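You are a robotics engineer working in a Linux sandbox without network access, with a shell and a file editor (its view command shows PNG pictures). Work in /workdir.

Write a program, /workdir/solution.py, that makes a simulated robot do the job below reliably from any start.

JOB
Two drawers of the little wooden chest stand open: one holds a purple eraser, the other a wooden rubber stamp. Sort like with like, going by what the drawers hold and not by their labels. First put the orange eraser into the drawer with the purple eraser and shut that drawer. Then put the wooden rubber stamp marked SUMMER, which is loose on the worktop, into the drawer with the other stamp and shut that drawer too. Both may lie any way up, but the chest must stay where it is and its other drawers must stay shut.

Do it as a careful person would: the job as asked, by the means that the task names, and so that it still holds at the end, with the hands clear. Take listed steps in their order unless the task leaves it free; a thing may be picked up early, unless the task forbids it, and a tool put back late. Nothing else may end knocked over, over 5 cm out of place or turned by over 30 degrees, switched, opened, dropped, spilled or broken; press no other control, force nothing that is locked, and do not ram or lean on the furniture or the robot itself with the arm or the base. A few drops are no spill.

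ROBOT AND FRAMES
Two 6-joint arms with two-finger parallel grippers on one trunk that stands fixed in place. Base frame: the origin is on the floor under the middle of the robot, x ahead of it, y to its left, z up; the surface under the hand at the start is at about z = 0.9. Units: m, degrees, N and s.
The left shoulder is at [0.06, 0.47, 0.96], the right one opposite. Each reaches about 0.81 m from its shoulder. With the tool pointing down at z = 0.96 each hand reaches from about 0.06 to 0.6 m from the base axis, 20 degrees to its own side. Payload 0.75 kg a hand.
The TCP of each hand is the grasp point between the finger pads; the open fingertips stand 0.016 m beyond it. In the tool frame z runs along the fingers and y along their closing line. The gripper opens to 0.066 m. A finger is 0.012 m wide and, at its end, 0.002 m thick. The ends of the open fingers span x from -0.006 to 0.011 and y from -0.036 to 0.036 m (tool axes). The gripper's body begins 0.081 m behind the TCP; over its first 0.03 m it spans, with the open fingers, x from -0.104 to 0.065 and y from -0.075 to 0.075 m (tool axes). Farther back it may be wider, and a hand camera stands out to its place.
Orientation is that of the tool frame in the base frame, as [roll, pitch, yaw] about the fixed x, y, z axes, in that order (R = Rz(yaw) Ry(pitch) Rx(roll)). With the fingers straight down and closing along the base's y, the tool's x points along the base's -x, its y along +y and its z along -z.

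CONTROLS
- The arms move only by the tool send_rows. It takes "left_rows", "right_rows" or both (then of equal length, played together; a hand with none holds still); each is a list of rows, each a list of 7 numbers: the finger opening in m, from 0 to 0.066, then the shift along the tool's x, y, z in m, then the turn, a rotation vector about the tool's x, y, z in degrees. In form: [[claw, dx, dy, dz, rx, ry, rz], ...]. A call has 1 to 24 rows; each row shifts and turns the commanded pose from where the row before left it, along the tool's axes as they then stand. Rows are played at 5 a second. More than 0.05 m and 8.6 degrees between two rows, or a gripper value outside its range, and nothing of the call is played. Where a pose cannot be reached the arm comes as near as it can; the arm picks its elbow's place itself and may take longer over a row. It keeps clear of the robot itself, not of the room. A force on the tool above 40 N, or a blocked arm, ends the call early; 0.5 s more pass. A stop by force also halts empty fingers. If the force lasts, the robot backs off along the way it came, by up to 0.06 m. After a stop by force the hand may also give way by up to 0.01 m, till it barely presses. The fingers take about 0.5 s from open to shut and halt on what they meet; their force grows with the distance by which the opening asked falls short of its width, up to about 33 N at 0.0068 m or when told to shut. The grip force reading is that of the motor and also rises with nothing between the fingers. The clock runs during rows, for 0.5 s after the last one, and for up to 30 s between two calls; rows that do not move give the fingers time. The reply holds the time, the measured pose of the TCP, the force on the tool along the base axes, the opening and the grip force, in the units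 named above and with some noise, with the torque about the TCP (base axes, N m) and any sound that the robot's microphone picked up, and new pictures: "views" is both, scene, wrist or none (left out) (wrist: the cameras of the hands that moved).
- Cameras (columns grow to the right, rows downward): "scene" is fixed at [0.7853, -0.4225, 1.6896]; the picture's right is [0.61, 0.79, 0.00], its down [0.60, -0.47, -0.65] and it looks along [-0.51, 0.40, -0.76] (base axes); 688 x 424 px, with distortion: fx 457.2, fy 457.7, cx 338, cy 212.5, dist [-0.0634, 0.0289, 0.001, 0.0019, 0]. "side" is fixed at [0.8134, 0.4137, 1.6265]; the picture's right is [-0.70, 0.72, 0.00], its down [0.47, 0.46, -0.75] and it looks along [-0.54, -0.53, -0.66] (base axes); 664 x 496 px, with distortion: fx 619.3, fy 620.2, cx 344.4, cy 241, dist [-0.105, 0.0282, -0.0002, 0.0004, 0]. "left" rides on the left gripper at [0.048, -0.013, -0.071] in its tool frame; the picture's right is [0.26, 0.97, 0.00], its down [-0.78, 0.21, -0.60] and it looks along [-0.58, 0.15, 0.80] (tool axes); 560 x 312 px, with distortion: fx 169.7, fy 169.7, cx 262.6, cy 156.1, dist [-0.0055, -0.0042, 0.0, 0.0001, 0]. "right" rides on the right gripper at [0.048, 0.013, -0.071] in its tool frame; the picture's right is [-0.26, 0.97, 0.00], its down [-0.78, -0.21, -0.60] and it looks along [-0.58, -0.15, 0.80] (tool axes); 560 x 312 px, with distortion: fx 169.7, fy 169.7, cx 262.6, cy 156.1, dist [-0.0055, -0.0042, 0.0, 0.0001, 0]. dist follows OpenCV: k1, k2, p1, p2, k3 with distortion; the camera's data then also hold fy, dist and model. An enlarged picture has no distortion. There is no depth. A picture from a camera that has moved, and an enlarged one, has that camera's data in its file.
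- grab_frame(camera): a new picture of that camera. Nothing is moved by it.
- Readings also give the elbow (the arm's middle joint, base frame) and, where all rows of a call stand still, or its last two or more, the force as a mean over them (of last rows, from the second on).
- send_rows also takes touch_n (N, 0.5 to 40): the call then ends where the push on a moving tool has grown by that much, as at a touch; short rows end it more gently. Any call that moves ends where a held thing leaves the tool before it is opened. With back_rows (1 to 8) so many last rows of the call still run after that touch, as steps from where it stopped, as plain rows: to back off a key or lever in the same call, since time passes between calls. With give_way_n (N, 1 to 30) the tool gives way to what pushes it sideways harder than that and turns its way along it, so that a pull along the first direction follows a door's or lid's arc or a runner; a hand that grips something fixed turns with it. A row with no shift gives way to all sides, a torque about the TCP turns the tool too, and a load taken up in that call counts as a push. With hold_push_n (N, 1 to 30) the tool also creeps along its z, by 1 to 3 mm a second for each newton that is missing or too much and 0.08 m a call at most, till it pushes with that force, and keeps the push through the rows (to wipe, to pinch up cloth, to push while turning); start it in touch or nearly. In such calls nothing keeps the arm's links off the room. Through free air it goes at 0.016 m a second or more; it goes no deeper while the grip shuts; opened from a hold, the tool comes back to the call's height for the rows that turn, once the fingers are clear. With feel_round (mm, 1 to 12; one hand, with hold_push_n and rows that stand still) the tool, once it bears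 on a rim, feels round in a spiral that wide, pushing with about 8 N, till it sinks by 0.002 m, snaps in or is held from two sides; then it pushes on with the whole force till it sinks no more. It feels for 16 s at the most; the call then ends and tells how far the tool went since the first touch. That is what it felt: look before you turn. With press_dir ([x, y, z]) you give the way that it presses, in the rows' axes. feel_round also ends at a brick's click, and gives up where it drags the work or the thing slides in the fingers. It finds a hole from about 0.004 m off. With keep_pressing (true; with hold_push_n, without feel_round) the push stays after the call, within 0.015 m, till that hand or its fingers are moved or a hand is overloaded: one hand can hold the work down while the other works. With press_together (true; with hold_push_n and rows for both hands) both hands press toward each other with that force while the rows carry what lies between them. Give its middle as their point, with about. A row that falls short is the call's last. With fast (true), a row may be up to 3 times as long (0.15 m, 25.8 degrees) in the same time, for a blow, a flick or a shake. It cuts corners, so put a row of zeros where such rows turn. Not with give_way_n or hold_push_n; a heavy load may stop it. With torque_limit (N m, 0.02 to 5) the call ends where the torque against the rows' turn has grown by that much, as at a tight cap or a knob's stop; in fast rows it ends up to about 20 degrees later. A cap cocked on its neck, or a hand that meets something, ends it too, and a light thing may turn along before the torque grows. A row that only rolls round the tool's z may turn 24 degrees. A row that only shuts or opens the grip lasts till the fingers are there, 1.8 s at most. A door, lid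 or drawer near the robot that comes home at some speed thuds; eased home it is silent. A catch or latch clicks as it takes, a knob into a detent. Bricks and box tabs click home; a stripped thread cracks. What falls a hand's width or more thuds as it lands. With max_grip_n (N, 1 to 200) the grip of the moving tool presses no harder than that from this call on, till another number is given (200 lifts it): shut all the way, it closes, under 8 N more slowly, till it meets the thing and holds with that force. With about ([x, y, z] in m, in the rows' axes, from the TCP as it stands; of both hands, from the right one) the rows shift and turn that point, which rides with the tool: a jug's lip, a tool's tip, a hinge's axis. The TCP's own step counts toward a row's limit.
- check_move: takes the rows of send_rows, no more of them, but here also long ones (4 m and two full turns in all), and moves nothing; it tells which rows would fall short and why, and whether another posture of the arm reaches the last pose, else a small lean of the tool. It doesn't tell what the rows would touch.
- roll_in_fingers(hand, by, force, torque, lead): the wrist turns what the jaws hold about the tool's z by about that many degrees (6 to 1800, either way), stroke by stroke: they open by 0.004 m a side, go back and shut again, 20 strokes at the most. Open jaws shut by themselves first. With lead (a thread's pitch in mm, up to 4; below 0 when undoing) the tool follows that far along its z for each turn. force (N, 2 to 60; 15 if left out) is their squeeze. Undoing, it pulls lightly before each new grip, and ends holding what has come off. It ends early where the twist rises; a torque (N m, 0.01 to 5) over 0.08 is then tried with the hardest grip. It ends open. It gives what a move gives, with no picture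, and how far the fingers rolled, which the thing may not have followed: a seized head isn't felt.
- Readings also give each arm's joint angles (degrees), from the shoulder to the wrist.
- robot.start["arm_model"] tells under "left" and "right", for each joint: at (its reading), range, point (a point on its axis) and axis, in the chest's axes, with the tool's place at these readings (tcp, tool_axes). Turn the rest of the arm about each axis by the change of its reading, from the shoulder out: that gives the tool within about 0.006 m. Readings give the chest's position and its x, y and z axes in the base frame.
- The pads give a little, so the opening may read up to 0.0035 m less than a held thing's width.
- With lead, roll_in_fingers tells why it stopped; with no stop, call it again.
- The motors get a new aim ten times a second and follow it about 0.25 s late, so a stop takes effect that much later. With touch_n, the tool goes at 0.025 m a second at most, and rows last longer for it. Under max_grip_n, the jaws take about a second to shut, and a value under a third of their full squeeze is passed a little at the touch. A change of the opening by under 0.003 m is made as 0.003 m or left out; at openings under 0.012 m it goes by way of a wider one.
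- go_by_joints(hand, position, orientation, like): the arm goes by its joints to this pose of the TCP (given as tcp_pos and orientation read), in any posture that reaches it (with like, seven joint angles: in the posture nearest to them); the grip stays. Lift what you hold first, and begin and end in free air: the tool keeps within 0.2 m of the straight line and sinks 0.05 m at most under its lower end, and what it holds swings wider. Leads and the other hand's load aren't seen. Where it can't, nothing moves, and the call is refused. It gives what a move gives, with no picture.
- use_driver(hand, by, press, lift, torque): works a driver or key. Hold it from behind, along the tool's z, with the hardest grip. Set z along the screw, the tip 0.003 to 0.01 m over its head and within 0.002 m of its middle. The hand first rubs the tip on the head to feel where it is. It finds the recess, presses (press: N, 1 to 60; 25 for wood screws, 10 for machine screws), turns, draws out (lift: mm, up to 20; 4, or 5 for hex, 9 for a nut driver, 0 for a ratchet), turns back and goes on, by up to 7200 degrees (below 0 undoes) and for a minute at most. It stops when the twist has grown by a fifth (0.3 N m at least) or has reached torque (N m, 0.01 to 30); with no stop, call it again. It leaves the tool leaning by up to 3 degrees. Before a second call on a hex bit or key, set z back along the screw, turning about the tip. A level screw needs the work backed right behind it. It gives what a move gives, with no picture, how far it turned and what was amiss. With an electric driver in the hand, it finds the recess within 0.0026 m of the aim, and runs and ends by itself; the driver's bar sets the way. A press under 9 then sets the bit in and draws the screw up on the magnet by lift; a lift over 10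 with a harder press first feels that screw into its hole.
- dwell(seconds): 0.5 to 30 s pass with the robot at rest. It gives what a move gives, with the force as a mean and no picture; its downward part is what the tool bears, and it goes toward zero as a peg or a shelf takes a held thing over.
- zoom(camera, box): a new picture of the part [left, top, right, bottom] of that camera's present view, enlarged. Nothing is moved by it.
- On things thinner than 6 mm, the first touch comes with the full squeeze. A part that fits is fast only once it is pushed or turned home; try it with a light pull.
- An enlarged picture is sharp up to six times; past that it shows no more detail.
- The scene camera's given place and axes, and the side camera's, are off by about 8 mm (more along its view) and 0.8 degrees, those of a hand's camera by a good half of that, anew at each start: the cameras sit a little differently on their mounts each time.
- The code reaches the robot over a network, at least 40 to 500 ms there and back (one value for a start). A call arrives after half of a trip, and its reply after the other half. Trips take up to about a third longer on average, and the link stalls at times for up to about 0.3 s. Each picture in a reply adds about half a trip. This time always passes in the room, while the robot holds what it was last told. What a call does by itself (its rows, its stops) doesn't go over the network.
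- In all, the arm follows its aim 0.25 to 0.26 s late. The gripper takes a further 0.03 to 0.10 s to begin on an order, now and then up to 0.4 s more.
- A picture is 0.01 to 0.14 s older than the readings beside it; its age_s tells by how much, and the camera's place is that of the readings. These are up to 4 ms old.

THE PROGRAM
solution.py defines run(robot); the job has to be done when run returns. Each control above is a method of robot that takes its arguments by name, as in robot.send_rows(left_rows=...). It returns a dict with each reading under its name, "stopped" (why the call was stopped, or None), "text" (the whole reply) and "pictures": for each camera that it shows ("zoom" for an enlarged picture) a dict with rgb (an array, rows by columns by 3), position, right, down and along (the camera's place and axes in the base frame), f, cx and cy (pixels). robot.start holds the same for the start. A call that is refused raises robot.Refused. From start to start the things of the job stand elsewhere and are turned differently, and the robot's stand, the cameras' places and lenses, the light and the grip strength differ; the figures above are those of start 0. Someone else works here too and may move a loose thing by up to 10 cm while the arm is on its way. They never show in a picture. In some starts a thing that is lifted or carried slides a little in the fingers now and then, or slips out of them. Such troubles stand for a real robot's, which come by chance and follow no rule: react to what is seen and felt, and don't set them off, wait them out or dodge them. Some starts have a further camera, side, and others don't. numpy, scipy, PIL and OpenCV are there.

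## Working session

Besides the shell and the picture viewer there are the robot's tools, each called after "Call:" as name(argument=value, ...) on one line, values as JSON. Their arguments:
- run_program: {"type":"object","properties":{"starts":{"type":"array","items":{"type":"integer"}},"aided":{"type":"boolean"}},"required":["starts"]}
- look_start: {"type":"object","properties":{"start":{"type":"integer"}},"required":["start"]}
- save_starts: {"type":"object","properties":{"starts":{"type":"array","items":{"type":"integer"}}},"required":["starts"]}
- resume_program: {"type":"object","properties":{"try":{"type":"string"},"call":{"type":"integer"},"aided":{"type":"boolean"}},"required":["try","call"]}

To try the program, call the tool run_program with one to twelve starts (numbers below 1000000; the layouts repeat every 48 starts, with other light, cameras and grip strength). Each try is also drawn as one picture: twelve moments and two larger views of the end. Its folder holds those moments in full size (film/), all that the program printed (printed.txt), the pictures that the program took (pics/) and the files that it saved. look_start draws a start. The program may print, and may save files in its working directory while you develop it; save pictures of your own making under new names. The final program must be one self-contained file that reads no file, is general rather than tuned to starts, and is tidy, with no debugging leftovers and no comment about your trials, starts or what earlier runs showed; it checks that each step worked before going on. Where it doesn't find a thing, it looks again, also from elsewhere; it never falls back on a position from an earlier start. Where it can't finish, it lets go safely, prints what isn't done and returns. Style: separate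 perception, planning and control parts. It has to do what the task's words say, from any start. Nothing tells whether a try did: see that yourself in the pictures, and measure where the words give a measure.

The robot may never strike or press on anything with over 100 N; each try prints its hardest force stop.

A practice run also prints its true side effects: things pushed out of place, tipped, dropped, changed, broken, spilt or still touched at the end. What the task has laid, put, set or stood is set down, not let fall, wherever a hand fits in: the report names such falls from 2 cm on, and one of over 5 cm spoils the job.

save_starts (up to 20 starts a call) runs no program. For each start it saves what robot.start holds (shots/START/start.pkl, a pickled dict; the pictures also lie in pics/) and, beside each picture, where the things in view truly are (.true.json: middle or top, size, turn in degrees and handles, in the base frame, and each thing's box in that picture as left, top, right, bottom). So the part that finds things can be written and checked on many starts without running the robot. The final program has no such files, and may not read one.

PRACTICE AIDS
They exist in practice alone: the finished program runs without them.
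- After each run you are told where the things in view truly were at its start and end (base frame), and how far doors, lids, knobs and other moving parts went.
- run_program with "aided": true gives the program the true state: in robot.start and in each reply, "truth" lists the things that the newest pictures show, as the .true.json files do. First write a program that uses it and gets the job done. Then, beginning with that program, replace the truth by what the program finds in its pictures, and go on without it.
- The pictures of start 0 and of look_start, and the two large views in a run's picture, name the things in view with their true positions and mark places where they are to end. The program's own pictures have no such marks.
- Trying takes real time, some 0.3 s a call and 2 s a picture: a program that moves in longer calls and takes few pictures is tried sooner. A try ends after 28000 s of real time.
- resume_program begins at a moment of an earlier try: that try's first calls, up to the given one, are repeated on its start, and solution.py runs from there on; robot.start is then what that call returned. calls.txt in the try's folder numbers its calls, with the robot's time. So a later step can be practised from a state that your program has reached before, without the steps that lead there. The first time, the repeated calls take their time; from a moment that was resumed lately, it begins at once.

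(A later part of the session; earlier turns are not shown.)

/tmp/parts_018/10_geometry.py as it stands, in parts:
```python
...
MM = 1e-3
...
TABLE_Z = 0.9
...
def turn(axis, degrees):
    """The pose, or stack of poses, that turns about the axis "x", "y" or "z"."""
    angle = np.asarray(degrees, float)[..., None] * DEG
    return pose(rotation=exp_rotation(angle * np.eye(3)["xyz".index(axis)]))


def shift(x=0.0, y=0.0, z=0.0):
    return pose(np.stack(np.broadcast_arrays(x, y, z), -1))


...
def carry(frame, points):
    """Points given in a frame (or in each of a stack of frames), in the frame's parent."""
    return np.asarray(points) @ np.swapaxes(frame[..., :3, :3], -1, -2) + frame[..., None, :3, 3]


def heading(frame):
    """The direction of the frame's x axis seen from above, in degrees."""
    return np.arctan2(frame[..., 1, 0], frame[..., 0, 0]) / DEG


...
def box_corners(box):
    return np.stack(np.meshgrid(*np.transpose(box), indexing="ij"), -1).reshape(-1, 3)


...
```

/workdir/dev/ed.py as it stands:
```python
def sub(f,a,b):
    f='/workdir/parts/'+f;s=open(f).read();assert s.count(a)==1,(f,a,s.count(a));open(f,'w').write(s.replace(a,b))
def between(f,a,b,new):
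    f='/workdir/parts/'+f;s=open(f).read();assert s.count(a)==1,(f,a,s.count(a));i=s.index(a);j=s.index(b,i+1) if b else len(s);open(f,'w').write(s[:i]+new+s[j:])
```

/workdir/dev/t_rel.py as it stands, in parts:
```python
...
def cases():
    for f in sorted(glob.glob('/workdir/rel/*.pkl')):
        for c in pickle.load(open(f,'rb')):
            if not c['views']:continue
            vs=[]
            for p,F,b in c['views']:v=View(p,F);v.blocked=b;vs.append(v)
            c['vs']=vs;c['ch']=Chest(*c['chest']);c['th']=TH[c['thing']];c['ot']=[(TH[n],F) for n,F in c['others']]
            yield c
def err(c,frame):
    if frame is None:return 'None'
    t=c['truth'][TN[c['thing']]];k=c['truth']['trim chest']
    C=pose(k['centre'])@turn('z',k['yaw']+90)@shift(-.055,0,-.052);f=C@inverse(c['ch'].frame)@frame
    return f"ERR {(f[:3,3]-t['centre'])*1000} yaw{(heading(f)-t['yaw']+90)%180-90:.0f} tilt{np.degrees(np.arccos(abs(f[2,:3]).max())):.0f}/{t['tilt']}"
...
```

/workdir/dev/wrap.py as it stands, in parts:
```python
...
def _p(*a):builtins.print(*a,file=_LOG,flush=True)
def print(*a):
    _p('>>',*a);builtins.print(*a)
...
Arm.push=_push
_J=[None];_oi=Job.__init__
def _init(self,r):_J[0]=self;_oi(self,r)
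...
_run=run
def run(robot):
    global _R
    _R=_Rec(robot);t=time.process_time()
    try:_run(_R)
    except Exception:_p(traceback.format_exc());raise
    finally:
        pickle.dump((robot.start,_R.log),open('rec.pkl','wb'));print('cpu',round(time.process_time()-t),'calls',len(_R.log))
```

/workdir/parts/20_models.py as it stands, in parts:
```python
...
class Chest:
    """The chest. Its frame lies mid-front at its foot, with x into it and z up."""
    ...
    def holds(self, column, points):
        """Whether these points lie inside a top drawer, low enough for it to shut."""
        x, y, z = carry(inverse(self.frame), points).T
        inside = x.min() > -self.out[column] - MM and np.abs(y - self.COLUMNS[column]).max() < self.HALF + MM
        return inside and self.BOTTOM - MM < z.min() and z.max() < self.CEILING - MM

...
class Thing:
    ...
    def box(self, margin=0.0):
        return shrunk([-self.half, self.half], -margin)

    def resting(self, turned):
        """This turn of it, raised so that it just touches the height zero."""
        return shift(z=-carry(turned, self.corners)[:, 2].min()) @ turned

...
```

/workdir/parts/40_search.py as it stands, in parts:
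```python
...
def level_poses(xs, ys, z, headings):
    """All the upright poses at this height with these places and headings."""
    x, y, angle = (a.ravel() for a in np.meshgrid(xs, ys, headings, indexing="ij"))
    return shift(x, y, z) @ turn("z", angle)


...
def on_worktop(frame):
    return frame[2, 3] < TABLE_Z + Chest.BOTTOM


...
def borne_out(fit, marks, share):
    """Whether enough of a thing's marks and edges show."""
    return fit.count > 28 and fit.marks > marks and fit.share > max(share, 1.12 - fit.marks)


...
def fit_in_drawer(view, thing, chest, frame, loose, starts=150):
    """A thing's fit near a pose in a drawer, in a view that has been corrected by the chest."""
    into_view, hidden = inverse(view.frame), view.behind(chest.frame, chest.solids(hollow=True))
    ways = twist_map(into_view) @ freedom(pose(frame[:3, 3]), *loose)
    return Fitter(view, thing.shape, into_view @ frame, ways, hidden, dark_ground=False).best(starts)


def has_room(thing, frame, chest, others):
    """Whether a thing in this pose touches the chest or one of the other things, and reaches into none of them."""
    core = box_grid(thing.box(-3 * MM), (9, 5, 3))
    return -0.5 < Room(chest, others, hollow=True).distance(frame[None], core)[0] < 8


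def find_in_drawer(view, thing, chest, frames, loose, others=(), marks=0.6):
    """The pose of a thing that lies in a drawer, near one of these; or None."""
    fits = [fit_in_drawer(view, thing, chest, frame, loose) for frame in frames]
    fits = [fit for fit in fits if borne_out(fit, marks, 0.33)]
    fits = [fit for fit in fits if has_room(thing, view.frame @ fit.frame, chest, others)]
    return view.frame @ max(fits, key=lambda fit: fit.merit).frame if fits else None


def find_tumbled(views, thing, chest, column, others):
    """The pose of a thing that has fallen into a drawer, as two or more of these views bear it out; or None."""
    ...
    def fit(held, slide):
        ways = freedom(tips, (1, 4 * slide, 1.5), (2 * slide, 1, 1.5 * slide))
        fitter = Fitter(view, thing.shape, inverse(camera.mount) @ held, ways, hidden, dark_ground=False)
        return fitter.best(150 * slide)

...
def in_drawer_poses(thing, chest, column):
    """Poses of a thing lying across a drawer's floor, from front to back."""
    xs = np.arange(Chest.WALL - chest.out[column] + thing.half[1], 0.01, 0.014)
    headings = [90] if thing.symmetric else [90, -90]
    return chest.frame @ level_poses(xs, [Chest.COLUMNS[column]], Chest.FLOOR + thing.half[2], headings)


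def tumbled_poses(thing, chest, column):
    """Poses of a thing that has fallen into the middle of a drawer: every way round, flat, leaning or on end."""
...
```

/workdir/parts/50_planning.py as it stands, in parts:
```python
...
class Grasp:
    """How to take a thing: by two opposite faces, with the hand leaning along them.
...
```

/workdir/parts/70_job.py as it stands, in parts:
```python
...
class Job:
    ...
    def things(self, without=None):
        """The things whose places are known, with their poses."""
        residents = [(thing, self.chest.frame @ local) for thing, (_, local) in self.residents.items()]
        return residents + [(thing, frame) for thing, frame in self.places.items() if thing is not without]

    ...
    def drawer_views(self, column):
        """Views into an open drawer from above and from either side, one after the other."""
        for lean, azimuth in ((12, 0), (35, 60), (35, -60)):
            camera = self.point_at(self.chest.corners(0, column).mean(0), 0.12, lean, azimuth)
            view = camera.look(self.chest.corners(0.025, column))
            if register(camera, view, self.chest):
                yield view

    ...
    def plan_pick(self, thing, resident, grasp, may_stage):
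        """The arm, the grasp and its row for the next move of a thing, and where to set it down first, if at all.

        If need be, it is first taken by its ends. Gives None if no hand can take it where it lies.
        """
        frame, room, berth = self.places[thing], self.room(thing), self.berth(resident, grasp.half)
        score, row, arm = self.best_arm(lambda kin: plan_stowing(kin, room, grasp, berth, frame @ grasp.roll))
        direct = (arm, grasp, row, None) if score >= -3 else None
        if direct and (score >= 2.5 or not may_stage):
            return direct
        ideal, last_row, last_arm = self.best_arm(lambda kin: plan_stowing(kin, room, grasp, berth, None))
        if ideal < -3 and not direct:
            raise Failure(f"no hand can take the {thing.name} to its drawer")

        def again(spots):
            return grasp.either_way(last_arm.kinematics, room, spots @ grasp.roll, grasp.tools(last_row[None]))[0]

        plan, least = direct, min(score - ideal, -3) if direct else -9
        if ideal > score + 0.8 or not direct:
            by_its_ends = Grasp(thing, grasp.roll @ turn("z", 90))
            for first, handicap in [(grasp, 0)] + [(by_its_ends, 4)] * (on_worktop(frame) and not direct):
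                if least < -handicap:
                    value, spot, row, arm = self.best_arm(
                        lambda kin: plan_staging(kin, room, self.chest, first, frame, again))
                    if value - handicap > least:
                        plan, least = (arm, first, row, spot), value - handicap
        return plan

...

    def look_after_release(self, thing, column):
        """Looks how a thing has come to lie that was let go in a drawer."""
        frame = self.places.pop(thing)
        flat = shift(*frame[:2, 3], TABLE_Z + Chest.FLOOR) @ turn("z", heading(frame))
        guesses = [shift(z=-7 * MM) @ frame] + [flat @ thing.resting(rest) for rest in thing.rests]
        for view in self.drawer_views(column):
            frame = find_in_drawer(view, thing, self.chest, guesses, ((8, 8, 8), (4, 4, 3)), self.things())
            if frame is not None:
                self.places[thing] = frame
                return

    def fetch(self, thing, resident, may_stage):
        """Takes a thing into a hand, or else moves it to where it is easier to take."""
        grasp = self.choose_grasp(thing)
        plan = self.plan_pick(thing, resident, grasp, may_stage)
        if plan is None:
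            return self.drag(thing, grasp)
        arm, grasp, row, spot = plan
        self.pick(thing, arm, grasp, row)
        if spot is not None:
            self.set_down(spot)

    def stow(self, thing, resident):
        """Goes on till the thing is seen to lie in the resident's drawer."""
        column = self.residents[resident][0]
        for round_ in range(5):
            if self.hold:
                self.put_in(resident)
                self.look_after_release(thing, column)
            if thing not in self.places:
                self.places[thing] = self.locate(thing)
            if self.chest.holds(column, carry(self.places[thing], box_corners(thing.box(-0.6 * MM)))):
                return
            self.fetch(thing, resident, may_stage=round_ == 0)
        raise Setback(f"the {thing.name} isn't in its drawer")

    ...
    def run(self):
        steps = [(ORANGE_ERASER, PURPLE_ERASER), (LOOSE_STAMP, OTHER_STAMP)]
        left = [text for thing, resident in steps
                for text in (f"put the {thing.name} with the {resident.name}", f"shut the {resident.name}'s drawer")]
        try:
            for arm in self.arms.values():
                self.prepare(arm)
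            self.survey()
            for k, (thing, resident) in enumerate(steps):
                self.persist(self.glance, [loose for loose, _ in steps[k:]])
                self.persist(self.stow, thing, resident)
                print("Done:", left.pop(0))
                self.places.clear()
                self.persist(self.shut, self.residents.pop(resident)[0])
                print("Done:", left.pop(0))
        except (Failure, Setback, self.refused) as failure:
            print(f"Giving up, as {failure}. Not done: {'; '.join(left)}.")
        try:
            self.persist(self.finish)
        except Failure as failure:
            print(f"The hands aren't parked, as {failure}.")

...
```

View /tmp/a.png

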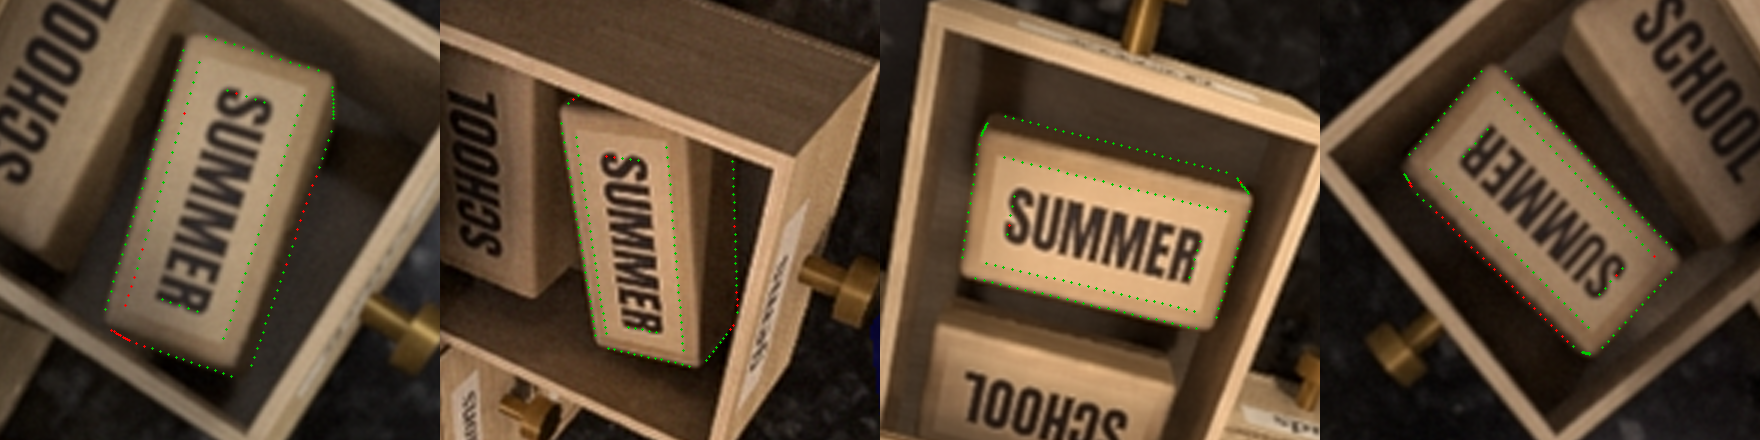

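```bash
cd /workdir; grep -n "find_in_drawer\|find_tumbled\|tumbled_poses" parts/*.py; sed -n 228,300p parts/40_search.py; grep -h -A14 "look_after_release" runs/024_start243/log.txt | tail -16 | cut -c1-170;  grep -h "tumbled" runs/*/log.txt | cut -c1-170
```

```text
parts/40_search.py:169:        return find_in_drawer(view, thing, chest, [frame], ((2, 2, 2), (1.5, 1.5, 1)), marks=0.45)
parts/40_search.py:186:def find_in_drawer(view, thing, chest, frames, loose, others=(), marks=0.6):
parts/40_search.py:194:def find_tumbled(views, thing, chest, column, others):
parts/40_search.py:206:    guesses, found = tumbled_poses(thing, chest, column), []
parts/40_search.py:277:def tumbled_poses(thing, chest, column):
parts/40_search.py:298:    found = {thing: (column, find_in_drawer(view, thing, chest, in_drawer_poses(thing, chest, column), loose))
parts/70_job.py:207:                        yield find_tumbled(list(self.drawer_views(column)), thing, self.chest, column, self.things())
parts/70_job.py:431:            frame = find_in_drawer(view, thing, self.chest, guesses, ((8, 8, 8), (4, 4, 3)), self.things())
        ways = freedom(tips, (1, 4 * slide, 1.5), (2 * slide, 1, 1.5 * slide))
        fitter = Fitter(view, thing.shape, inverse(camera.mount) @ held, ways, hidden, dark_ground=False)
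        return fitter.best(150 * slide)

    tips = inverse(camera.mount) @ pose(Gripper.TIP)
    near = fit(guesses[0], 1)
    best = max([fit(held, 4) for held in guesses], key=lambda fit: fit.merit)
    if near.merit > 0.87 * best.merit:
        best = near
    return camera.mount @ best.frame if best.share > 0.5 and best.count > 30 else None


def label_out(view, chest, column, drop, farthest):
    """How far before the chest a drawer's label shows, which is paler than the wood round it; and how clearly."""
    outs = np.arange(-4 * MM, farthest, 0.25 * MM)
    ys = Chest.COLUMNS[column] + np.linspace(-0.9, 0.9, 21) * Chest.LABEL_HALF
    zs = Chest.LABEL_Z[:, None] - drop + np.array([[-0.8, 0.8], [0.8, -0.8]]) * MM
    points = np.stack(np.broadcast_arrays(-outs[:, None, None, None], ys, zs[..., None]), -1)
    pixels = view.project(carry(chest.frame, points.reshape(-1, 3))).reshape(len(outs), 2, 2, len(ys), 2)
    outside, inside = np.moveaxis(view.between_pixels(view.warmth(), pixels), 2, 0)
    shown = view.free(pixels).all(2)
    contrasts = (np.clip(10 * (outside - inside), -1, 1) * shown).sum(2) / (shown.sum(2) + 4)
    clearness = np.sqrt(np.maximum(contrasts, 0).prod(1))
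    return outs[np.argmax(clearness)], clearness.max()


def drawer_out(view, chest, column):
    """How far a top drawer stands out, if possible as against the shut one below it; or None if it doesn't show."""
    out, clearness = label_out(view, chest, column, 0, Chest.TRAVEL + 6 * MM)
    zero, zero_clearness = label_out(view, chest, column, Chest.ROW_PITCH, 4 * MM)
    return max(out - zero * (zero_clearness > 0.5), 0) if clearness > 0.35 else None


def follow_chest(camera, view, chest, column):
    """Corrects the chest's place after a push on a drawer, without going by that drawer; tells whether it was found."""
    swept = shrunk(chest.with_out(column, chest.out[column] + Chest.KNOB_LENGTH).drawer_box(column), -2 * MM)
    body = chest.with_out(column, 0)
    found = register(camera, view, body, view.behind(chest.frame, [swept]), ((0, 0, 2), (4, 3, 0)))
    chest.frame = body.frame
    return found


def in_drawer_poses(thing, chest, column):
    """Poses of a thing lying across a drawer's floor, from front to back."""
    xs = np.arange(Chest.WALL - chest.out[column] + thing.half[1], 0.01, 0.014)
    headings = [90] if thing.symmetric else [90, -90]
    return chest.frame @ level_poses(xs, [Chest.COLUMNS[column]], Chest.FLOOR + thing.half[2], headings)


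def tumbled_poses(thing, chest, column):
    """Poses of a thing that has fallen into the middle of a drawer: every way round, flat, leaning or on end."""
    middle = chest.frame @ shift(-chest.out[column] / 2, Chest.COLUMNS[column], Chest.FLOOR)
    ways = range(0, 180 if thing.symmetric else 360, 30)
    turns = [turn("z", way) @ turn("y", lean)
             for lean in range(-90, 91, 30) for way in ways if abs(lean) < 90 or way < 90]
    return [middle @ thing.resting(turned @ rest) for turned in turns for rest in thing.rests]


def find_residents(view, chest):
    """What the two open drawers hold: for each of the two things its drawer and its pose; or None."""
    def purple(column):
        low, high = chest.drawer_box(column)
        layer = box_grid([(*low[:2], Chest.FLOOR + 0.012), (*high[:2], Chest.FLOOR + 0.012)], (30, 30, 1))
        return sample(view, likeness, view.project(carry(chest.frame, layer)), 0).mean()

    likeness = view.likeness("purple")
    plain, coloured = sorted(np.argsort(chest.out)[1:], key=purple)
    if purple(coloured) < 0.03 + 2 * purple(plain):
        return None
    loose = ((0.1, 0.1, 5), (7, 3, 0.3))
    found = {thing: (column, find_in_drawer(view, thing, chest, in_drawer_poses(thing, chest, column), loose))
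             for thing, column in ((PURPLE_ERASER, coloured), (OTHER_STAMP, plain))}
    return found if all(frame is not None for _, frame in found.values()) else None
--
[146] look_after_release SUMMER stamp 1
  [149] register left f61 mk 0.50 sh 0.77 n 180 su 0.8 corr [-0.1 -0.7  0.3] 0.8 -> True
  [149] find_in_drawer  f62 mk 0.94 sh 0.83 n 158 su 1.8 -> None
  [151] register left f63 mk 0.50 sh 0.73 n 218 su 1.1 corr [ 0.2 -0.3 -1.1] 0.4 -> True
  [151] find_in_drawer  f64 mk 0.81 sh 0.64 n 114 su 3.9 -> None
  [154] register left f65 mk 0.50 sh 0.67 n 194 su 0.5 corr [-0.2  0.2  0.8] 0.5 -> True
  [154] find_in_drawer  f66 mk 0.97 sh 0.95 n 130 su 0.9 -> [539.7 102.5 972.8] rpy[-0.  0. 94.] ERR [-1.1  1.3  1.8] yaw0 T(0)
>> Done: put the SUMMER stamp with the other stamp
[154] shut 0 1
  [156] register left f67 mk 0.50 sh 0.79 n 133 su 0.5 corr [-0.2 -0.3  0.8] 0.4 -> True
  [156] follow_chest left  -> True [577.8 105.1 900. ] rpy[0. 0. 1.]
  [157] register left f68 mk 0.50 sh 0.62 n 69 su 0.9 corr [-0.3  0.3  0.7] 0.1 -> True
  [157] follow_chest left  -> True [577.7 105.2 900. ] rpy[0. 0. 1.]
  [157] drawer_out   -> 0.0735 T[1, 75, 0] chest[0.65, 0.1, 0.952]
  plan_push 6.7 [-21.4   3.3  78.6] rpy[-144.   52. -150.]
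  [91] find_tumbled  f35 mk 0.97 sh 0.83 n 87 su 0.6 -> [490.4 -24.5 963.2] rpy[ -0.  -1. -94.] ERR [ 0.5  0.5 -0.8] yaw-1 T(0)
  [165] find_tumbled  f63 mk 0.88 sh 0.89 n 169 su 1.7 -> [494.2  52.7 972.3] rpy[ 84.   2. 101.] ERR [2.4 0.6 0.3] yaw0 T(90)
  [67] find_tumbled  f26 mk 0.93 sh 0.82 n 133 su 0.5 -> [536.5 -65.3 988.2] rpy[ 180.   64. -174.] ERR [ 0.4 -0.1  0.2] yaw-0 T(117)
  [133] find_tumbled  f50 mk 0.97 sh 0.78 n 133 su 1.2 -> [516.2 -81.8 969.4] rpy[89.  0. 65.] ERR [0.2 0.3 0.4] yaw-1 T(90)
  [228] find_tumbled  f86 mk 0.97 sh 0.97 n 129 su 0.9 -> [509.4  -2.4 972.4] rpy[-0.  0. 81.] ERR [-0.7  0.6  1.4] yaw-1 T(0)
  [52] find_tumbled  f22 mk 0.96 sh 0.80 n 129 su 0.2 -> [ 506.6 -139.   971.3] rpy[ -3.  12. 170.] ERR [0.  1.1 1.3] yaw1 T(168)
  [144] find_tumbled  f58 mk 0.88 sh 0.90 n 106 su 2.6 -> [503.9 -40.5 972.3] rpy[87.  0. 86.] ERR [0.8 0.5 0.3] yaw-0 T(90)
  [64] find_tumbled  f26 mk 0.97 sh 0.75 n 118 su 0.5 -> [ 514.1 -187.   964.7] rpy[  4.   0. -90.] ERR [0.4 2.5 0.7] yaw-0 T(180)
  [184] find_tumbled  f81 mk 0.97 sh 0.83 n 134 su 0.2 -> [562.4 -51.9 971.6] rpy[ -1.   1. 106.] ERR [-0.2  0.1  0.6] yaw0 T(0)
```

```bash
cd /workdir; cat > /tmp/e2.py <<'EOF'
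exec(open('/workdir/dev/ed.py').read())
S='40_search.py';J='70_job.py'
sub(S,'''find_in_drawer(view, thing, chest, [frame], ((2, 2, 2), (1.5, 1.5, 1)), marks=0.45)''','''find_in_drawer(view, thing, chest, [(frame, ((2, 2, 2), (1.5, 1.5, 1)))], marks=0.45)''')
between(S,'def find_in_drawer(','def find_tumbled(','''def find_in_drawer(view, thing, chest, guesses, others=(), marks=0.6):
    """The pose of a thing that lies in a drawer; or None. A guess is a pose and how loosely it is known."""
    fits = [fit_in_drawer(view, thing, chest, frame, loose) for frame, loose in guesses]
    fits = [fit for fit in fits if borne_out(fit, marks, 0.33)]
    least = 0.65 * max((fit.merit for fit in fits), default=0)
    fits = [fit for fit in fits if fit.merit > least and has_room(thing, view.frame @ fit.frame, chest, others)]
    return view.frame @ max(fits, key=lambda fit: fit.merit).frame if fits else None


''')
between(S,'def in_drawer_poses(','def tumbled_poses(','''def resident_guesses(thing, chest, column):
    """Guesses at a thing that lies across a drawer's floor, from front to back."""
    xs = np.arange(Chest.WALL - chest.out[column] + thing.half[1], 0.01, 0.014)
    headings = [90] if thing.symmetric else [90, -90]
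    frames = chest.frame @ level_poses(xs, [Chest.COLUMNS[column]], Chest.FLOOR + thing.half[2], headings)
    return [(frame, ((0.1, 0.1, 5), (7, 3, 0.3))) for frame in frames]


def release_guesses(thing, frame):
    """Guesses at a thing that was let go in this pose in a drawer: leaning on something, or flat on its floor."""
    guesses = []
    for way in turn("z", heading(frame) + np.array([0, 14, -14])):
        flat = shift(*frame[:2, 3], TABLE_Z + Chest.FLOOR) @ way
        guesses += [(flat @ thing.resting(rest), ((0.5, 0.5, 6), (5, 5, 0.4))) for rest in thing.rests]
    return guesses + [(shift(z=-sunk) @ frame, ((8, 8, 8), (4, 4, 3))) for sunk in (4 * MM, 9 * MM)]


''')
sub(S,'''    loose = ((0.1, 0.1, 5), (7, 3, 0.3))
    found = {thing: (column, find_in_drawer(view, thing, chest, in_drawer_poses(thing, chest, column), loose))
''','''    found = {thing: (column, find_in_drawer(view, thing, chest, resident_guesses(thing, chest, column)))
''')
between(J,'    def look_after_release(','    def fetch(','''    def is_stowed(self, thing, frame, column):
        return self.chest.holds(column, carry(frame, box_corners(thing.box(-0.6 * MM))))

    def look_after_release(self, thing, column):
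        """Notes the pose of a thing that was let go in a drawer, if a view shows it lying well inside."""
        guesses = release_guesses(thing, self.places.pop(thing))
        for view in self.drawer_views(column):
            frame = find_in_drawer(view, thing, self.chest, guesses, self.things())
            if frame is not None and self.is_stowed(thing, frame, column):
                self.places[thing] = frame
                return

''')
sub(J,'''            if self.chest.holds(column, carry(self.places[thing], box_corners(thing.box(-0.6 * MM)))):
''','''            if self.is_stowed(thing, self.places[thing], column):
''')
sub(J,'''            by_its_ends = Grasp(thing, grasp.roll @ turn("z", 90))
            for first, handicap in [(grasp, 0)] + [(by_its_ends, 4)] * (on_worktop(frame) and not direct):
''','''            firsts = [(grasp, 0)]
            if on_worktop(frame) and not direct:
                firsts.append((Grasp(thing, grasp.roll @ turn("z", 90)), 4))
            for first, handicap in firsts:
''')
EOF
python /tmp/e2.py; cat > /tmp/t.py <<'EOF'
import sys;sys.argv=sys.argv[:1]
exec(open('/workdir/dev/t_rel.py').read().split("if __name__")[0])
for c in cases():
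    thing,chest=c['th'],c['ch'];g=release_guesses(thing,c['frame'])
    for i,v in enumerate(c['vs']):
        t=time.time();F=find_in_drawer(v,thing,chest,g,c['ot'])
        print(c['run'],c['thing'][:6],i,err(c,F),F is not None and chest.holds(c['column'],carry(F,box_corners(thing.box(-.6*MM)))),f'{time.time()-t:.1f}s')
EOF
python /tmp/t.py
```

```text
023_start204 orange 0 ERR [0.4 0.6 6. ] yaw1 tilt9/0 True 1.0s
023_start204 SUMMER 0 None False 1.5s
023_start204 SUMMER 1 ERR [-0.2 -1.   1.9] yaw-0 tilt0/0 True 1.3s
023_start209 orange 0 ERR [-3.8 -3.3  3.1] yaw-0 tilt8/13 True 1.0s
023_start209 SUMMER 0 ERR [-1.5 -2.5 10.1] yaw-2 tilt13/90 False 1.3s
023_start211 orange 0 ERR [-0.6  0.5  1.6] yaw-0 tilt9/12 True 1.0s
023_start211 SUMMER 0 ERR [ 0.9  0.2 -0.5] yaw-0 tilt4/0 True 1.3s
024_start243 orange 0 ERR [ 0.1 -0.4 -0.4] yaw0 tilt0/0 True 0.9s
024_start243 SUMMER 0 ERR [-0.2  0.1  0.2] yaw-0 tilt0/0 True 1.3s
024_start243 SUMMER 1 ERR [-0.5  0.2  0.5] yaw0 tilt0/0 True 1.3s
024_start243 SUMMER 2 ERR [-0.5  0.1  0.5] yaw-0 tilt0/0 True 1.1s
024_start254 orange 0 ERR [ 0.3 -0.3 -0.3] yaw0 tilt13/11 True 0.9s
024_start254 SUMMER 0 ERR [ 1.1  0.5 -1.6] yaw-0 tilt5/0 True 1.3s
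024_start257 orange 0 ERR [-0.5  0.5  0.1] yaw-0 tilt9/13 True 1.0s
024_start257 SUMMER 0 ERR [-0.6  0.3  0.4] yaw-0 tilt0/0 True 1.3s
024_start268 orange 0 ERR [-0.5  0.1  0.7] yaw0 tilt10/12 True 1.0s
024_start268 SUMMER 0 ERR [-0.3 -0.   0.3] yaw0 tilt0/0 True 1.3s
024_start268 SUMMER 1 ERR [-0.5  0.1  0.3] yaw0 tilt0/0 True 1.1s
024_start268 SUMMER 2 ERR [-0.4 -0.1  0.4] yaw0 tilt0/0 True 1.2s
024_start269 orange 0 ERR [ 0.6 -0.1 -1. ] yaw0 tilt12/12 True 1.0s
024_start269 SUMMER 0 ERR [ 1.2  0.4 -0.6] yaw-0 tilt4/0 True 1.3s
024_start275 orange 0 ERR [-0.1 -0.1  0.8] yaw-0 tilt9/12 True 0.9s
024_start275 SUMMER 0 ERR [1.2 0.5 0.1] yaw-1 tilt4/0 True 1.3s
024_start276 orange 0 ERR [-1.3  0.6  3. ] yaw1 tilt11/13 True 0.9s
024_start276 SUMMER 0 ERR [-0.3 -0.4  1.4] yaw-0 tilt0/0 True 1.3s
024_start281 orange 0 ERR [ 0.3 -0.9 -0.7] yaw1 tilt10/13 True 0.9s
024_start281 SUMMER 0 ERR [ 1.4 -0.2  0.2] yaw-0 tilt4/0 True 1.3s
025_start290 orange 0 ERR [0.4 0.1 1.4] yaw-0 tilt11/13 True 0.9s
025_start290 SUMMER 0 ERR [ 0.7 -0.3  0.5] yaw-0 tilt0/0 True 1.3s
025_start290 SUMMER 1 ERR [-0.7 -2.3  2.7] yaw-1 tilt0/0 True 1.1s
025_start303 orange 0 ERR [0.1 0.2 1.7] yaw-0 tilt14/12 True 0.9s
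025_start303 SUMMER 0 ERR [-0.4 -0.2  0.3] yaw0 tilt0/0 True 1.3s
025_start317 orange 0 ERR [-0.4 -0.4 -1.2] yaw2 tilt13/19 True 0.9s
025_start317 SUMMER 0 ERR [ 0.4 -1.2 -0.4] yaw1 tilt3/0 True 1.6s
025_start320 orange 0 ERR [ 0.5 -0.2  0.9] yaw-0 tilt12/13 True 1.2s
025_start320 SUMMER 0 ERR [ 0.8 -1.2 -0.4] yaw0 tilt4/0 True 1.6s
025_start331 orange 0 ERR [0.7 1.1 0.3] yaw-0 tilt14/13 True 1.2s
025_start331 SUMMER 0 ERR [0.  0.4 2.7] yaw-1 tilt0/0 True 1.6s
025_start333 orange 0 ERR [-0.5  1.6  5.7] yaw0 tilt18/13 True 1.2s
025_start333 SUMMER 0 ERR [ 0.8  0.4 -0. ] yaw-1 tilt5/0 True 1.7s
```

```bash
cd /workdir; python --version; grep -c thud runs/02[45]*/log.txt; cat > /tmp/e3.py <<'EOF'
s=open('/workdir/dev/wrap.py').read()
if 'monitoring' not in s:
    s=s.replace('''def run(robot):
    global _R
''','''_COV=set();_M=sys.monitoring;_M.use_tool_id(1,'c')
def _ln(code,n):
    if code.co_filename.endswith('solution.py'):_COV.add(n)
    return _M.DISABLE
_M.register_callback(1,_M.events.LINE,_ln);_M.set_events(1,_M.events.LINE)
def run(robot):
    global _R
''').replace("pickle.dump((robot.start,_R.log),open('rec.pkl','wb'));","pickle.dump(_COV,open('cov.pkl','wb'));pickle.dump((robot.start,_R.log),open('rec.pkl','wb'));")
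    open('/workdir/dev/wrap.py','w').write(s)
EOF
python /tmp/e3.py; cat parts/60_control.py; grep -n "class Setback" -A12 parts/*.py
```

```text
Python 3.13.15
runs/024_start243/log.txt:0
runs/024_start254/log.txt:0
runs/024_start257/log.txt:0
runs/024_start268/log.txt:0
runs/024_start269/log.txt:0
runs/024_start275/log.txt:0
runs/024_start276/log.txt:0
runs/024_start281/log.txt:0
runs/025_start290/log.txt:1
runs/025_start303/log.txt:0
runs/025_start317/log.txt:0
runs/025_start320/log.txt:0
runs/025_start331/log.txt:0
runs/025_start333/log.txt:0
# =============================================================================
# Control
# =============================================================================

class Arm:
    """Moves one arm by its joints, making up for their friction."""

    ROW_SHIFT, ROW_TURN, ROWS = 0.045, 8 * DEG, 24
    TRIM = 0.8 * DEG
    COMPLIANCE = 2.6 * MM                              # up or sideways, for each newton and each metre of reach

    def __init__(self, robot, hand):
        self.robot, self.hand = robot, hand
        self.nominal = Kinematics(robot.start, hand)   # as the robot reckons
        self.kinematics = Kinematics(robot.start, hand)  # as the pictures show
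        self.side = np.sign(self.nominal.shoulder[1])
        self.trim = np.zeros(6)                        # what the last short moves have added to the lag
        self.opening = Gripper.OPEN
        self.note(robot.start)
        self.aim = self.joints

    def note(self, reply):
        self.reply, self.force = reply, np.array(reply[self.hand + "_force"])
        angles = Rotation.from_euler("xyz", reply[self.hand + "_orientation"], degrees=True)
        self.joints = self.nominal.inverse(pose(reply[self.hand + "_tcp_pos"], angles.as_matrix()))
        self.width = reply[self.hand + "_grip_width"]

    @property
    def tool(self):
        return self.kinematics.forward(self.joints)

    def lag(self, joints, sense):
        """Each joint's reading less its aim after moving this way: friction holds it back, weight pulls it down."""
        outward = self.nominal.forward(joints)[:2, 2] @ [np.cos(joints[0]), np.sin(joints[0])]
        weight = np.cos(joints[1]) + 0.91 * np.cos(joints[1] - joints[2]) + 0.22 * outward
        rising = [-0.14, -0.32 - 1.47 * weight, 0.04, -0.17, -0.17, -0.17]
        falling = [0.14, 0.57 - 0.56 * weight, 0.81, 0.17, 0.17, 0.17]
        return np.where(sense > 0, rising, falling) * DEG + self.trim

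    def steps(self, start, end, shift_limit, turn_limit):
        """Equal steps of the joints from start to end, none longer than the limits."""
        poses = self.nominal.forward(np.linspace(start, end, 9))
        longest = np.max([gap(a, b) for a, b in zip(poses, poses[1:])], axis=0) * 8
        swing = self.nominal.upper * np.abs(end - start)[:3].max()
        count = int(max(longest[0] / shift_limit, swing / shift_limit, longest[1] / turn_limit)) + 1
        return list(np.linspace(start, end, count + 1)[1:])

    def play(self, aims, rest):
        """Sends the rows that take the motors through these aims and then rest."""
        path = [self.aim]
        for aim in aims:
            path += self.steps(path[-1], aim, self.ROW_SHIFT, self.ROW_TURN)
        path += [path[-1]] * rest
        poses = self.nominal.forward(np.array(path))
        moves = inverse(poses[:-1]) @ poses[1:]
        rows = np.c_[np.full(len(moves), self.opening), moves[:, :3, 3], log_rotation(moves[:, :3, :3]) / DEG]
        for k in range(0, len(rows), self.ROWS):
            self.note(self.robot.send_rows(**{self.hand + "_rows": rows[k:k + self.ROWS].tolist()}))
            self.aim = path[min(k + self.ROWS, len(rows))]
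            if self.reply["stopped"]:
                self.aim = self.joints - (self.lag(self.joints, 1) + self.lag(self.joints, -1)) / 2
                raise Setback(f"the {self.hand} arm {self.reply['stopped'].split(';')[0]}")
            if np.abs(self.joints - self.aim).max() > 8 * DEG:
                raise Setback(f"the {self.hand} arm didn't follow")

    def reset_aim(self):
        """Makes the commanded pose known, by commanding the present one outright. Only in free air."""
        position, orientation = (self.reply[self.hand + name] for name in ("_tcp_pos", "_orientation"))
        self.aim = self.joints
        try:
            self.note(self.robot.go_by_joints(hand=self.hand, position=position, orientation=orientation))
        except self.robot.Refused as refusal:
            print(f"The {self.hand} arm keeps its aim: {refusal}")

    def follow(self, path, step=0.03):
        """Goes through these joint positions in rows of this length, leading each joint by its lag."""
        at, aims, sense = self.joints, [self.aim], np.zeros(6)
        self.trim *= np.exp(-gap(self.nominal.forward(at), self.nominal.forward(path[-1]))[0] / 0.04)
        for goal in path:
            moving = np.abs(goal - at) > 0.06 * DEG
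            sense = np.where(moving, np.sign(goal - at), sense)
            slack = np.abs(at - self.lag(at, sense) - aims[-1])[moving].max(initial=0)
            for joints in [at] * bool(slack > 0.5 * DEG) + self.steps(at, goal, step, step / 0.03 * 7 * DEG):
                aims.append(np.where(moving, joints - self.lag(joints, sense), aims[-1]))
            at = np.where(moving, goal, at)
        self.play(aims[1:], 1)
        error = (self.joints - self.aim - self.lag(self.joints, sense)) * (sense != 0)
        self.trim = np.clip(self.trim + 0.7 * error, -self.TRIM, self.TRIM)

    def line(self, tool, step=0.01):
        """Goes to a pose in a straight line."""
        start = self.tool
        count = int(gap(start, tool)[0] / 0.012) + 1
        joints = self.kinematics.inverse(np.array([blend(start, tool, (k + 1) / count) for k in range(count)]))
        if self.kinematics.room(joints).min() < -6:
            raise Setback(f"the {self.hand} arm can't reach")
        self.follow(joints, step)
        if self.miss(tool) > 9 * MM:
            raise Setback(f"something holds the {self.hand} hand back")

    def push(self, start, end, force, step):
        """Goes from one pose to another while bearing on something with about this force."""
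        reach = (end[:3, 3] - self.nominal.shoulder) * [1, 1, 0]
        give = pose(self.COMPLIANCE * np.linalg.norm(reach) * (force - unit(reach) * (unit(reach) @ force)))
        first, last = (self.kinematics.inverse(give @ tool) for tool in (start, end))
        self.trim = np.zeros(6)
        first, last = (joints - self.lag(joints, last - first) for joints in (first, last))
        self.play(self.steps(self.aim, first, 3 * step, 2 * DEG) + self.steps(first, last, step, 2 * DEG), 2)

    def miss(self, tool):
        """How far the fingertips are from where this pose has them, with height counting less."""
        error = carry(self.tool, Gripper.TIP[None]) - carry(tool, Gripper.TIP[None])
        return np.linalg.norm(error * [1, 1, 0.6])

    def settle(self, tool, within):
        for _ in range(5):
            if self.miss(tool) < within:
                break
            self.line(tool)

    def grip(self, opening):
        self.opening = opening
        self.play([], 4)


parts/10_geometry.py:19:class Setback(Exception):
parts/10_geometry.py-20-    """A step didn't work this time, and may be tried again."""
parts/10_geometry.py-21-
parts/10_geometry.py-22-
parts/10_geometry.py-23-class Failure(Exception):
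parts/10_geometry.py-24-    """A step could not be done."""
parts/10_geometry.py-25-
parts/10_geometry.py-26-
parts/10_geometry.py-27-# =============================================================================
parts/10_geometry.py-28-# Geometry
parts/10_geometry.py-29-# =============================================================================
parts/10_geometry.py-30-
parts/10_geometry.py-31-def unit(v):
```

```bash
cd /workdir; cat > /tmp/e4.py <<'EOF'
exec(open('/workdir/dev/ed.py').read())
J='70_job.py'
sub(J,'''        except (Failure, Setback, self.refused) as failure:
            print(f"Giving up, as {failure}. Not done: {'; '.join(left)}.")
''','''        except Exception as failure:                   # whatever it is, the hands have to get clear
            print(f"Giving up: {failure}. Not done: {'; '.join(left)}.")
''')
sub(J,'''            print(f"The hands aren't parked, as {failure}.")''','''            print(f"The hands aren't parked: {failure}.")''')
s=open('/workdir/dev/wrap.py').read()
if '_opers' not in s:
    s=s.replace("_J=[None];","""_opers=Job.persist
def _pers(self,*a):
    try:return _opers(self,*a)
    except Exception:_p(traceback.format_exc());raise
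Job.persist=_pers
_J=[None];""");open('/workdir/dev/wrap.py','w').write(s)
EOF
python /tmp/e4.py; dev/build.sh dev; sed -n 96,190p parts/50_planning.py; grep -n "def on_worktop" -A4 parts/*.py
```

```text
def plan_route(kinematics, room, start, goal, opening, load):
    """Joint positions that lead to the goal through free air, over the obstacles if need be; or None."""
    def clearance(path):
        joints = np.concatenate([np.linspace(a, b, 30) for a, b in zip(path, path[1:])])
        return room.travel(kinematics.forward(joints), opening, load)

    wanted = min(20, room.travel(kinematics.forward(np.array([start, goal])), opening, load) - 1)
    rise = np.eye(6)[1] * DEG
    paths = [[start, goal]] + [[start, start + a * rise, goal + b * rise, goal]
                               for a, b in ((0, 6), (6, 0), (6, 6), (12, 6), (6, 12), (14, 14), (26, 26))]
    for least in (wanted, min(wanted, 4)):
        for path in paths:
            if clearance(path) >= least:
                return path[1:]
    return None


def plan_look(kinematics, room, target, distance, lean, azimuth):
    """A score and a pose of the open hand that points at the target from about this distance.

    Its camera is to look from about this side, and this far from straight above.
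    """
    def tools(x):
        return backed(pose(target) @ turn("z", x[:, 0]) @ turn("y", -x[:, 1]) @ turn("z", x[:, 2]) @ DOWN, x[:, 3])

    def score(x):
        poses = tools(x)
        aside = np.linalg.norm(unit(carry(poses, Gripper.EYE[None])[:, 0] - target) - wanted, axis=1) / DEG
        clear = where_reachable(strain(kinematics, poses), lambda t: np.minimum(room.hand(t, Gripper.OPEN), 20), poses)
        return clear - 20 - 0.15 * aside - 0.012 * np.abs(x[:, 2]) - 40 * np.abs(x[:, 3] - distance)

    wanted = (turn("z", azimuth) @ turn("y", -lean))[:3, 2]
    bounds = [(azimuth - 70, azimuth + 70), (lean - 30, lean + 25), (-180, 180), (0.7 * distance, 1.2 * distance)]
    value, x = maximise(score, bounds, 800, 8)
    return value, tools(x[None])[0]


class Grasp:
    """How to take a thing: by two opposite faces, with the hand leaning along them.

    The poses given to it are the thing's own, turned by roll so that the fingers close along y and z is up.
    """

    def __init__(self, thing, roll, spare=18 * MM):
        self.roll, self.half = roll, np.abs(thing.half @ roll[:3, :3])
        self.opening = min(2 * self.half[1] + spare, Gripper.OPEN)
        self.bounds = [(-58, 58), (8 * MM - self.half[0], self.half[0] - 8 * MM)]
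        self.points = box_frame_points([-self.half, self.half], 6 * MM)

    def tools(self, x):
        """The tool in the thing's frame, for rows of lean and place along the thing."""
        height = np.maximum(2 * self.half[2] - 10 * MM, (3 + 5 * np.abs(np.sin(x[:, 0] * DEG))) * MM)
        return shift(x[:, 1], 0, height - self.half[2]) @ turn("y", x[:, 0]) @ DOWN @ pose(-Gripper.TIP)

    def cost(self, x):
        return 0.008 * np.abs(x[:, 0]) + 0.04 * np.abs(x[:, 1]) / MM

    def ways_out(self, room, frames, tools):
        """The clearance that a thing keeps or gains when drawn back along the hand, more flatly or straight up;
        and these directions."""
        ways = np.array([-tools[:, :3, 2], unit(-tools[:, :3, 2] * [1, 1, 0.2]), np.broadcast_to(UP, (len(tools), 3))])
        clearances = [np.min([room.distance(pose(way * d) @ frames, self.points) for d in (0.01, 0.02, 0.04, 0.06)], 0)
                      for way in ways]
        return clearances + shortfall(room.distance(frames, self.points), 6) - [[0], [1], [1]], ways

    def on_level(self, kinematics, room, frames, tools):
        """The score, at most zero, of taking the thing from these poses or setting it down there."""
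        def clear(frames, tools):
            hand = np.minimum(room.hand(tools, self.opening), room.hand(backed(tools, 0.03), self.opening))
            return -tightness(np.minimum(hand, self.ways_out(room, frames, tools)[0].max(0)))

        strains = 0.5 * (strain(kinematics, tools) + strain(kinematics, backed(tools, STAND_OFF)))
        return where_reachable(strains, clear, frames, tools)

    def either_way(self, kinematics, room, frames, tools):
        """The score of the better of the two ways round, and for each the turn of the thing's frame that it means."""
        flips = turn("z", [0, 180])
        scores = [self.on_level(kinematics, room, frames @ flip, frames @ flip @ tools) for flip in flips]
        return np.max(scores, 0), flips[np.argmax(scores, 0)]


class Berth:
    """The free room in an open drawer, for a thing with these half sizes."""

    GAP, HEADROOM = 4 * MM, 14 * MM

    def __init__(self, chest, column, resident, half):
        self.chest, self.column, self.half, self.release = chest, column, half, 2 * half[1] + 4 * MM
        self.core = box_frame_points(shrunk([-half, half], Thing.ROUNDING), 5 * MM)
        self.resident_front, self.resident_top = resident[:, 0].min(), resident[:, 2].max()
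        may_overlap = self.resident_top + 2 * half[2] < Chest.CEILING - 4 * MM
        y, inner = Chest.COLUMNS[column], Chest.HALF - Chest.WALL
        self.low = np.array([Chest.WALL - chest.out[column], y - inner])
        self.high = np.array([0 if may_overlap else min(self.resident_front, 0), y + inner])
        self.bounds = [*((self.low + self.high)[:, None] / 2 + [-8 * MM, 8 * MM]), (-200, 200), (-22, 22), (-22, 22),
parts/40_search.py:98:def on_worktop(frame):
parts/40_search.py-99-    return frame[2, 3] < TABLE_Z + Chest.BOTTOM
parts/40_search.py-100-
parts/40_search.py-101-
parts/40_search.py-102-FIRM = ((0, 0, 0), (0, 0, 0))
```

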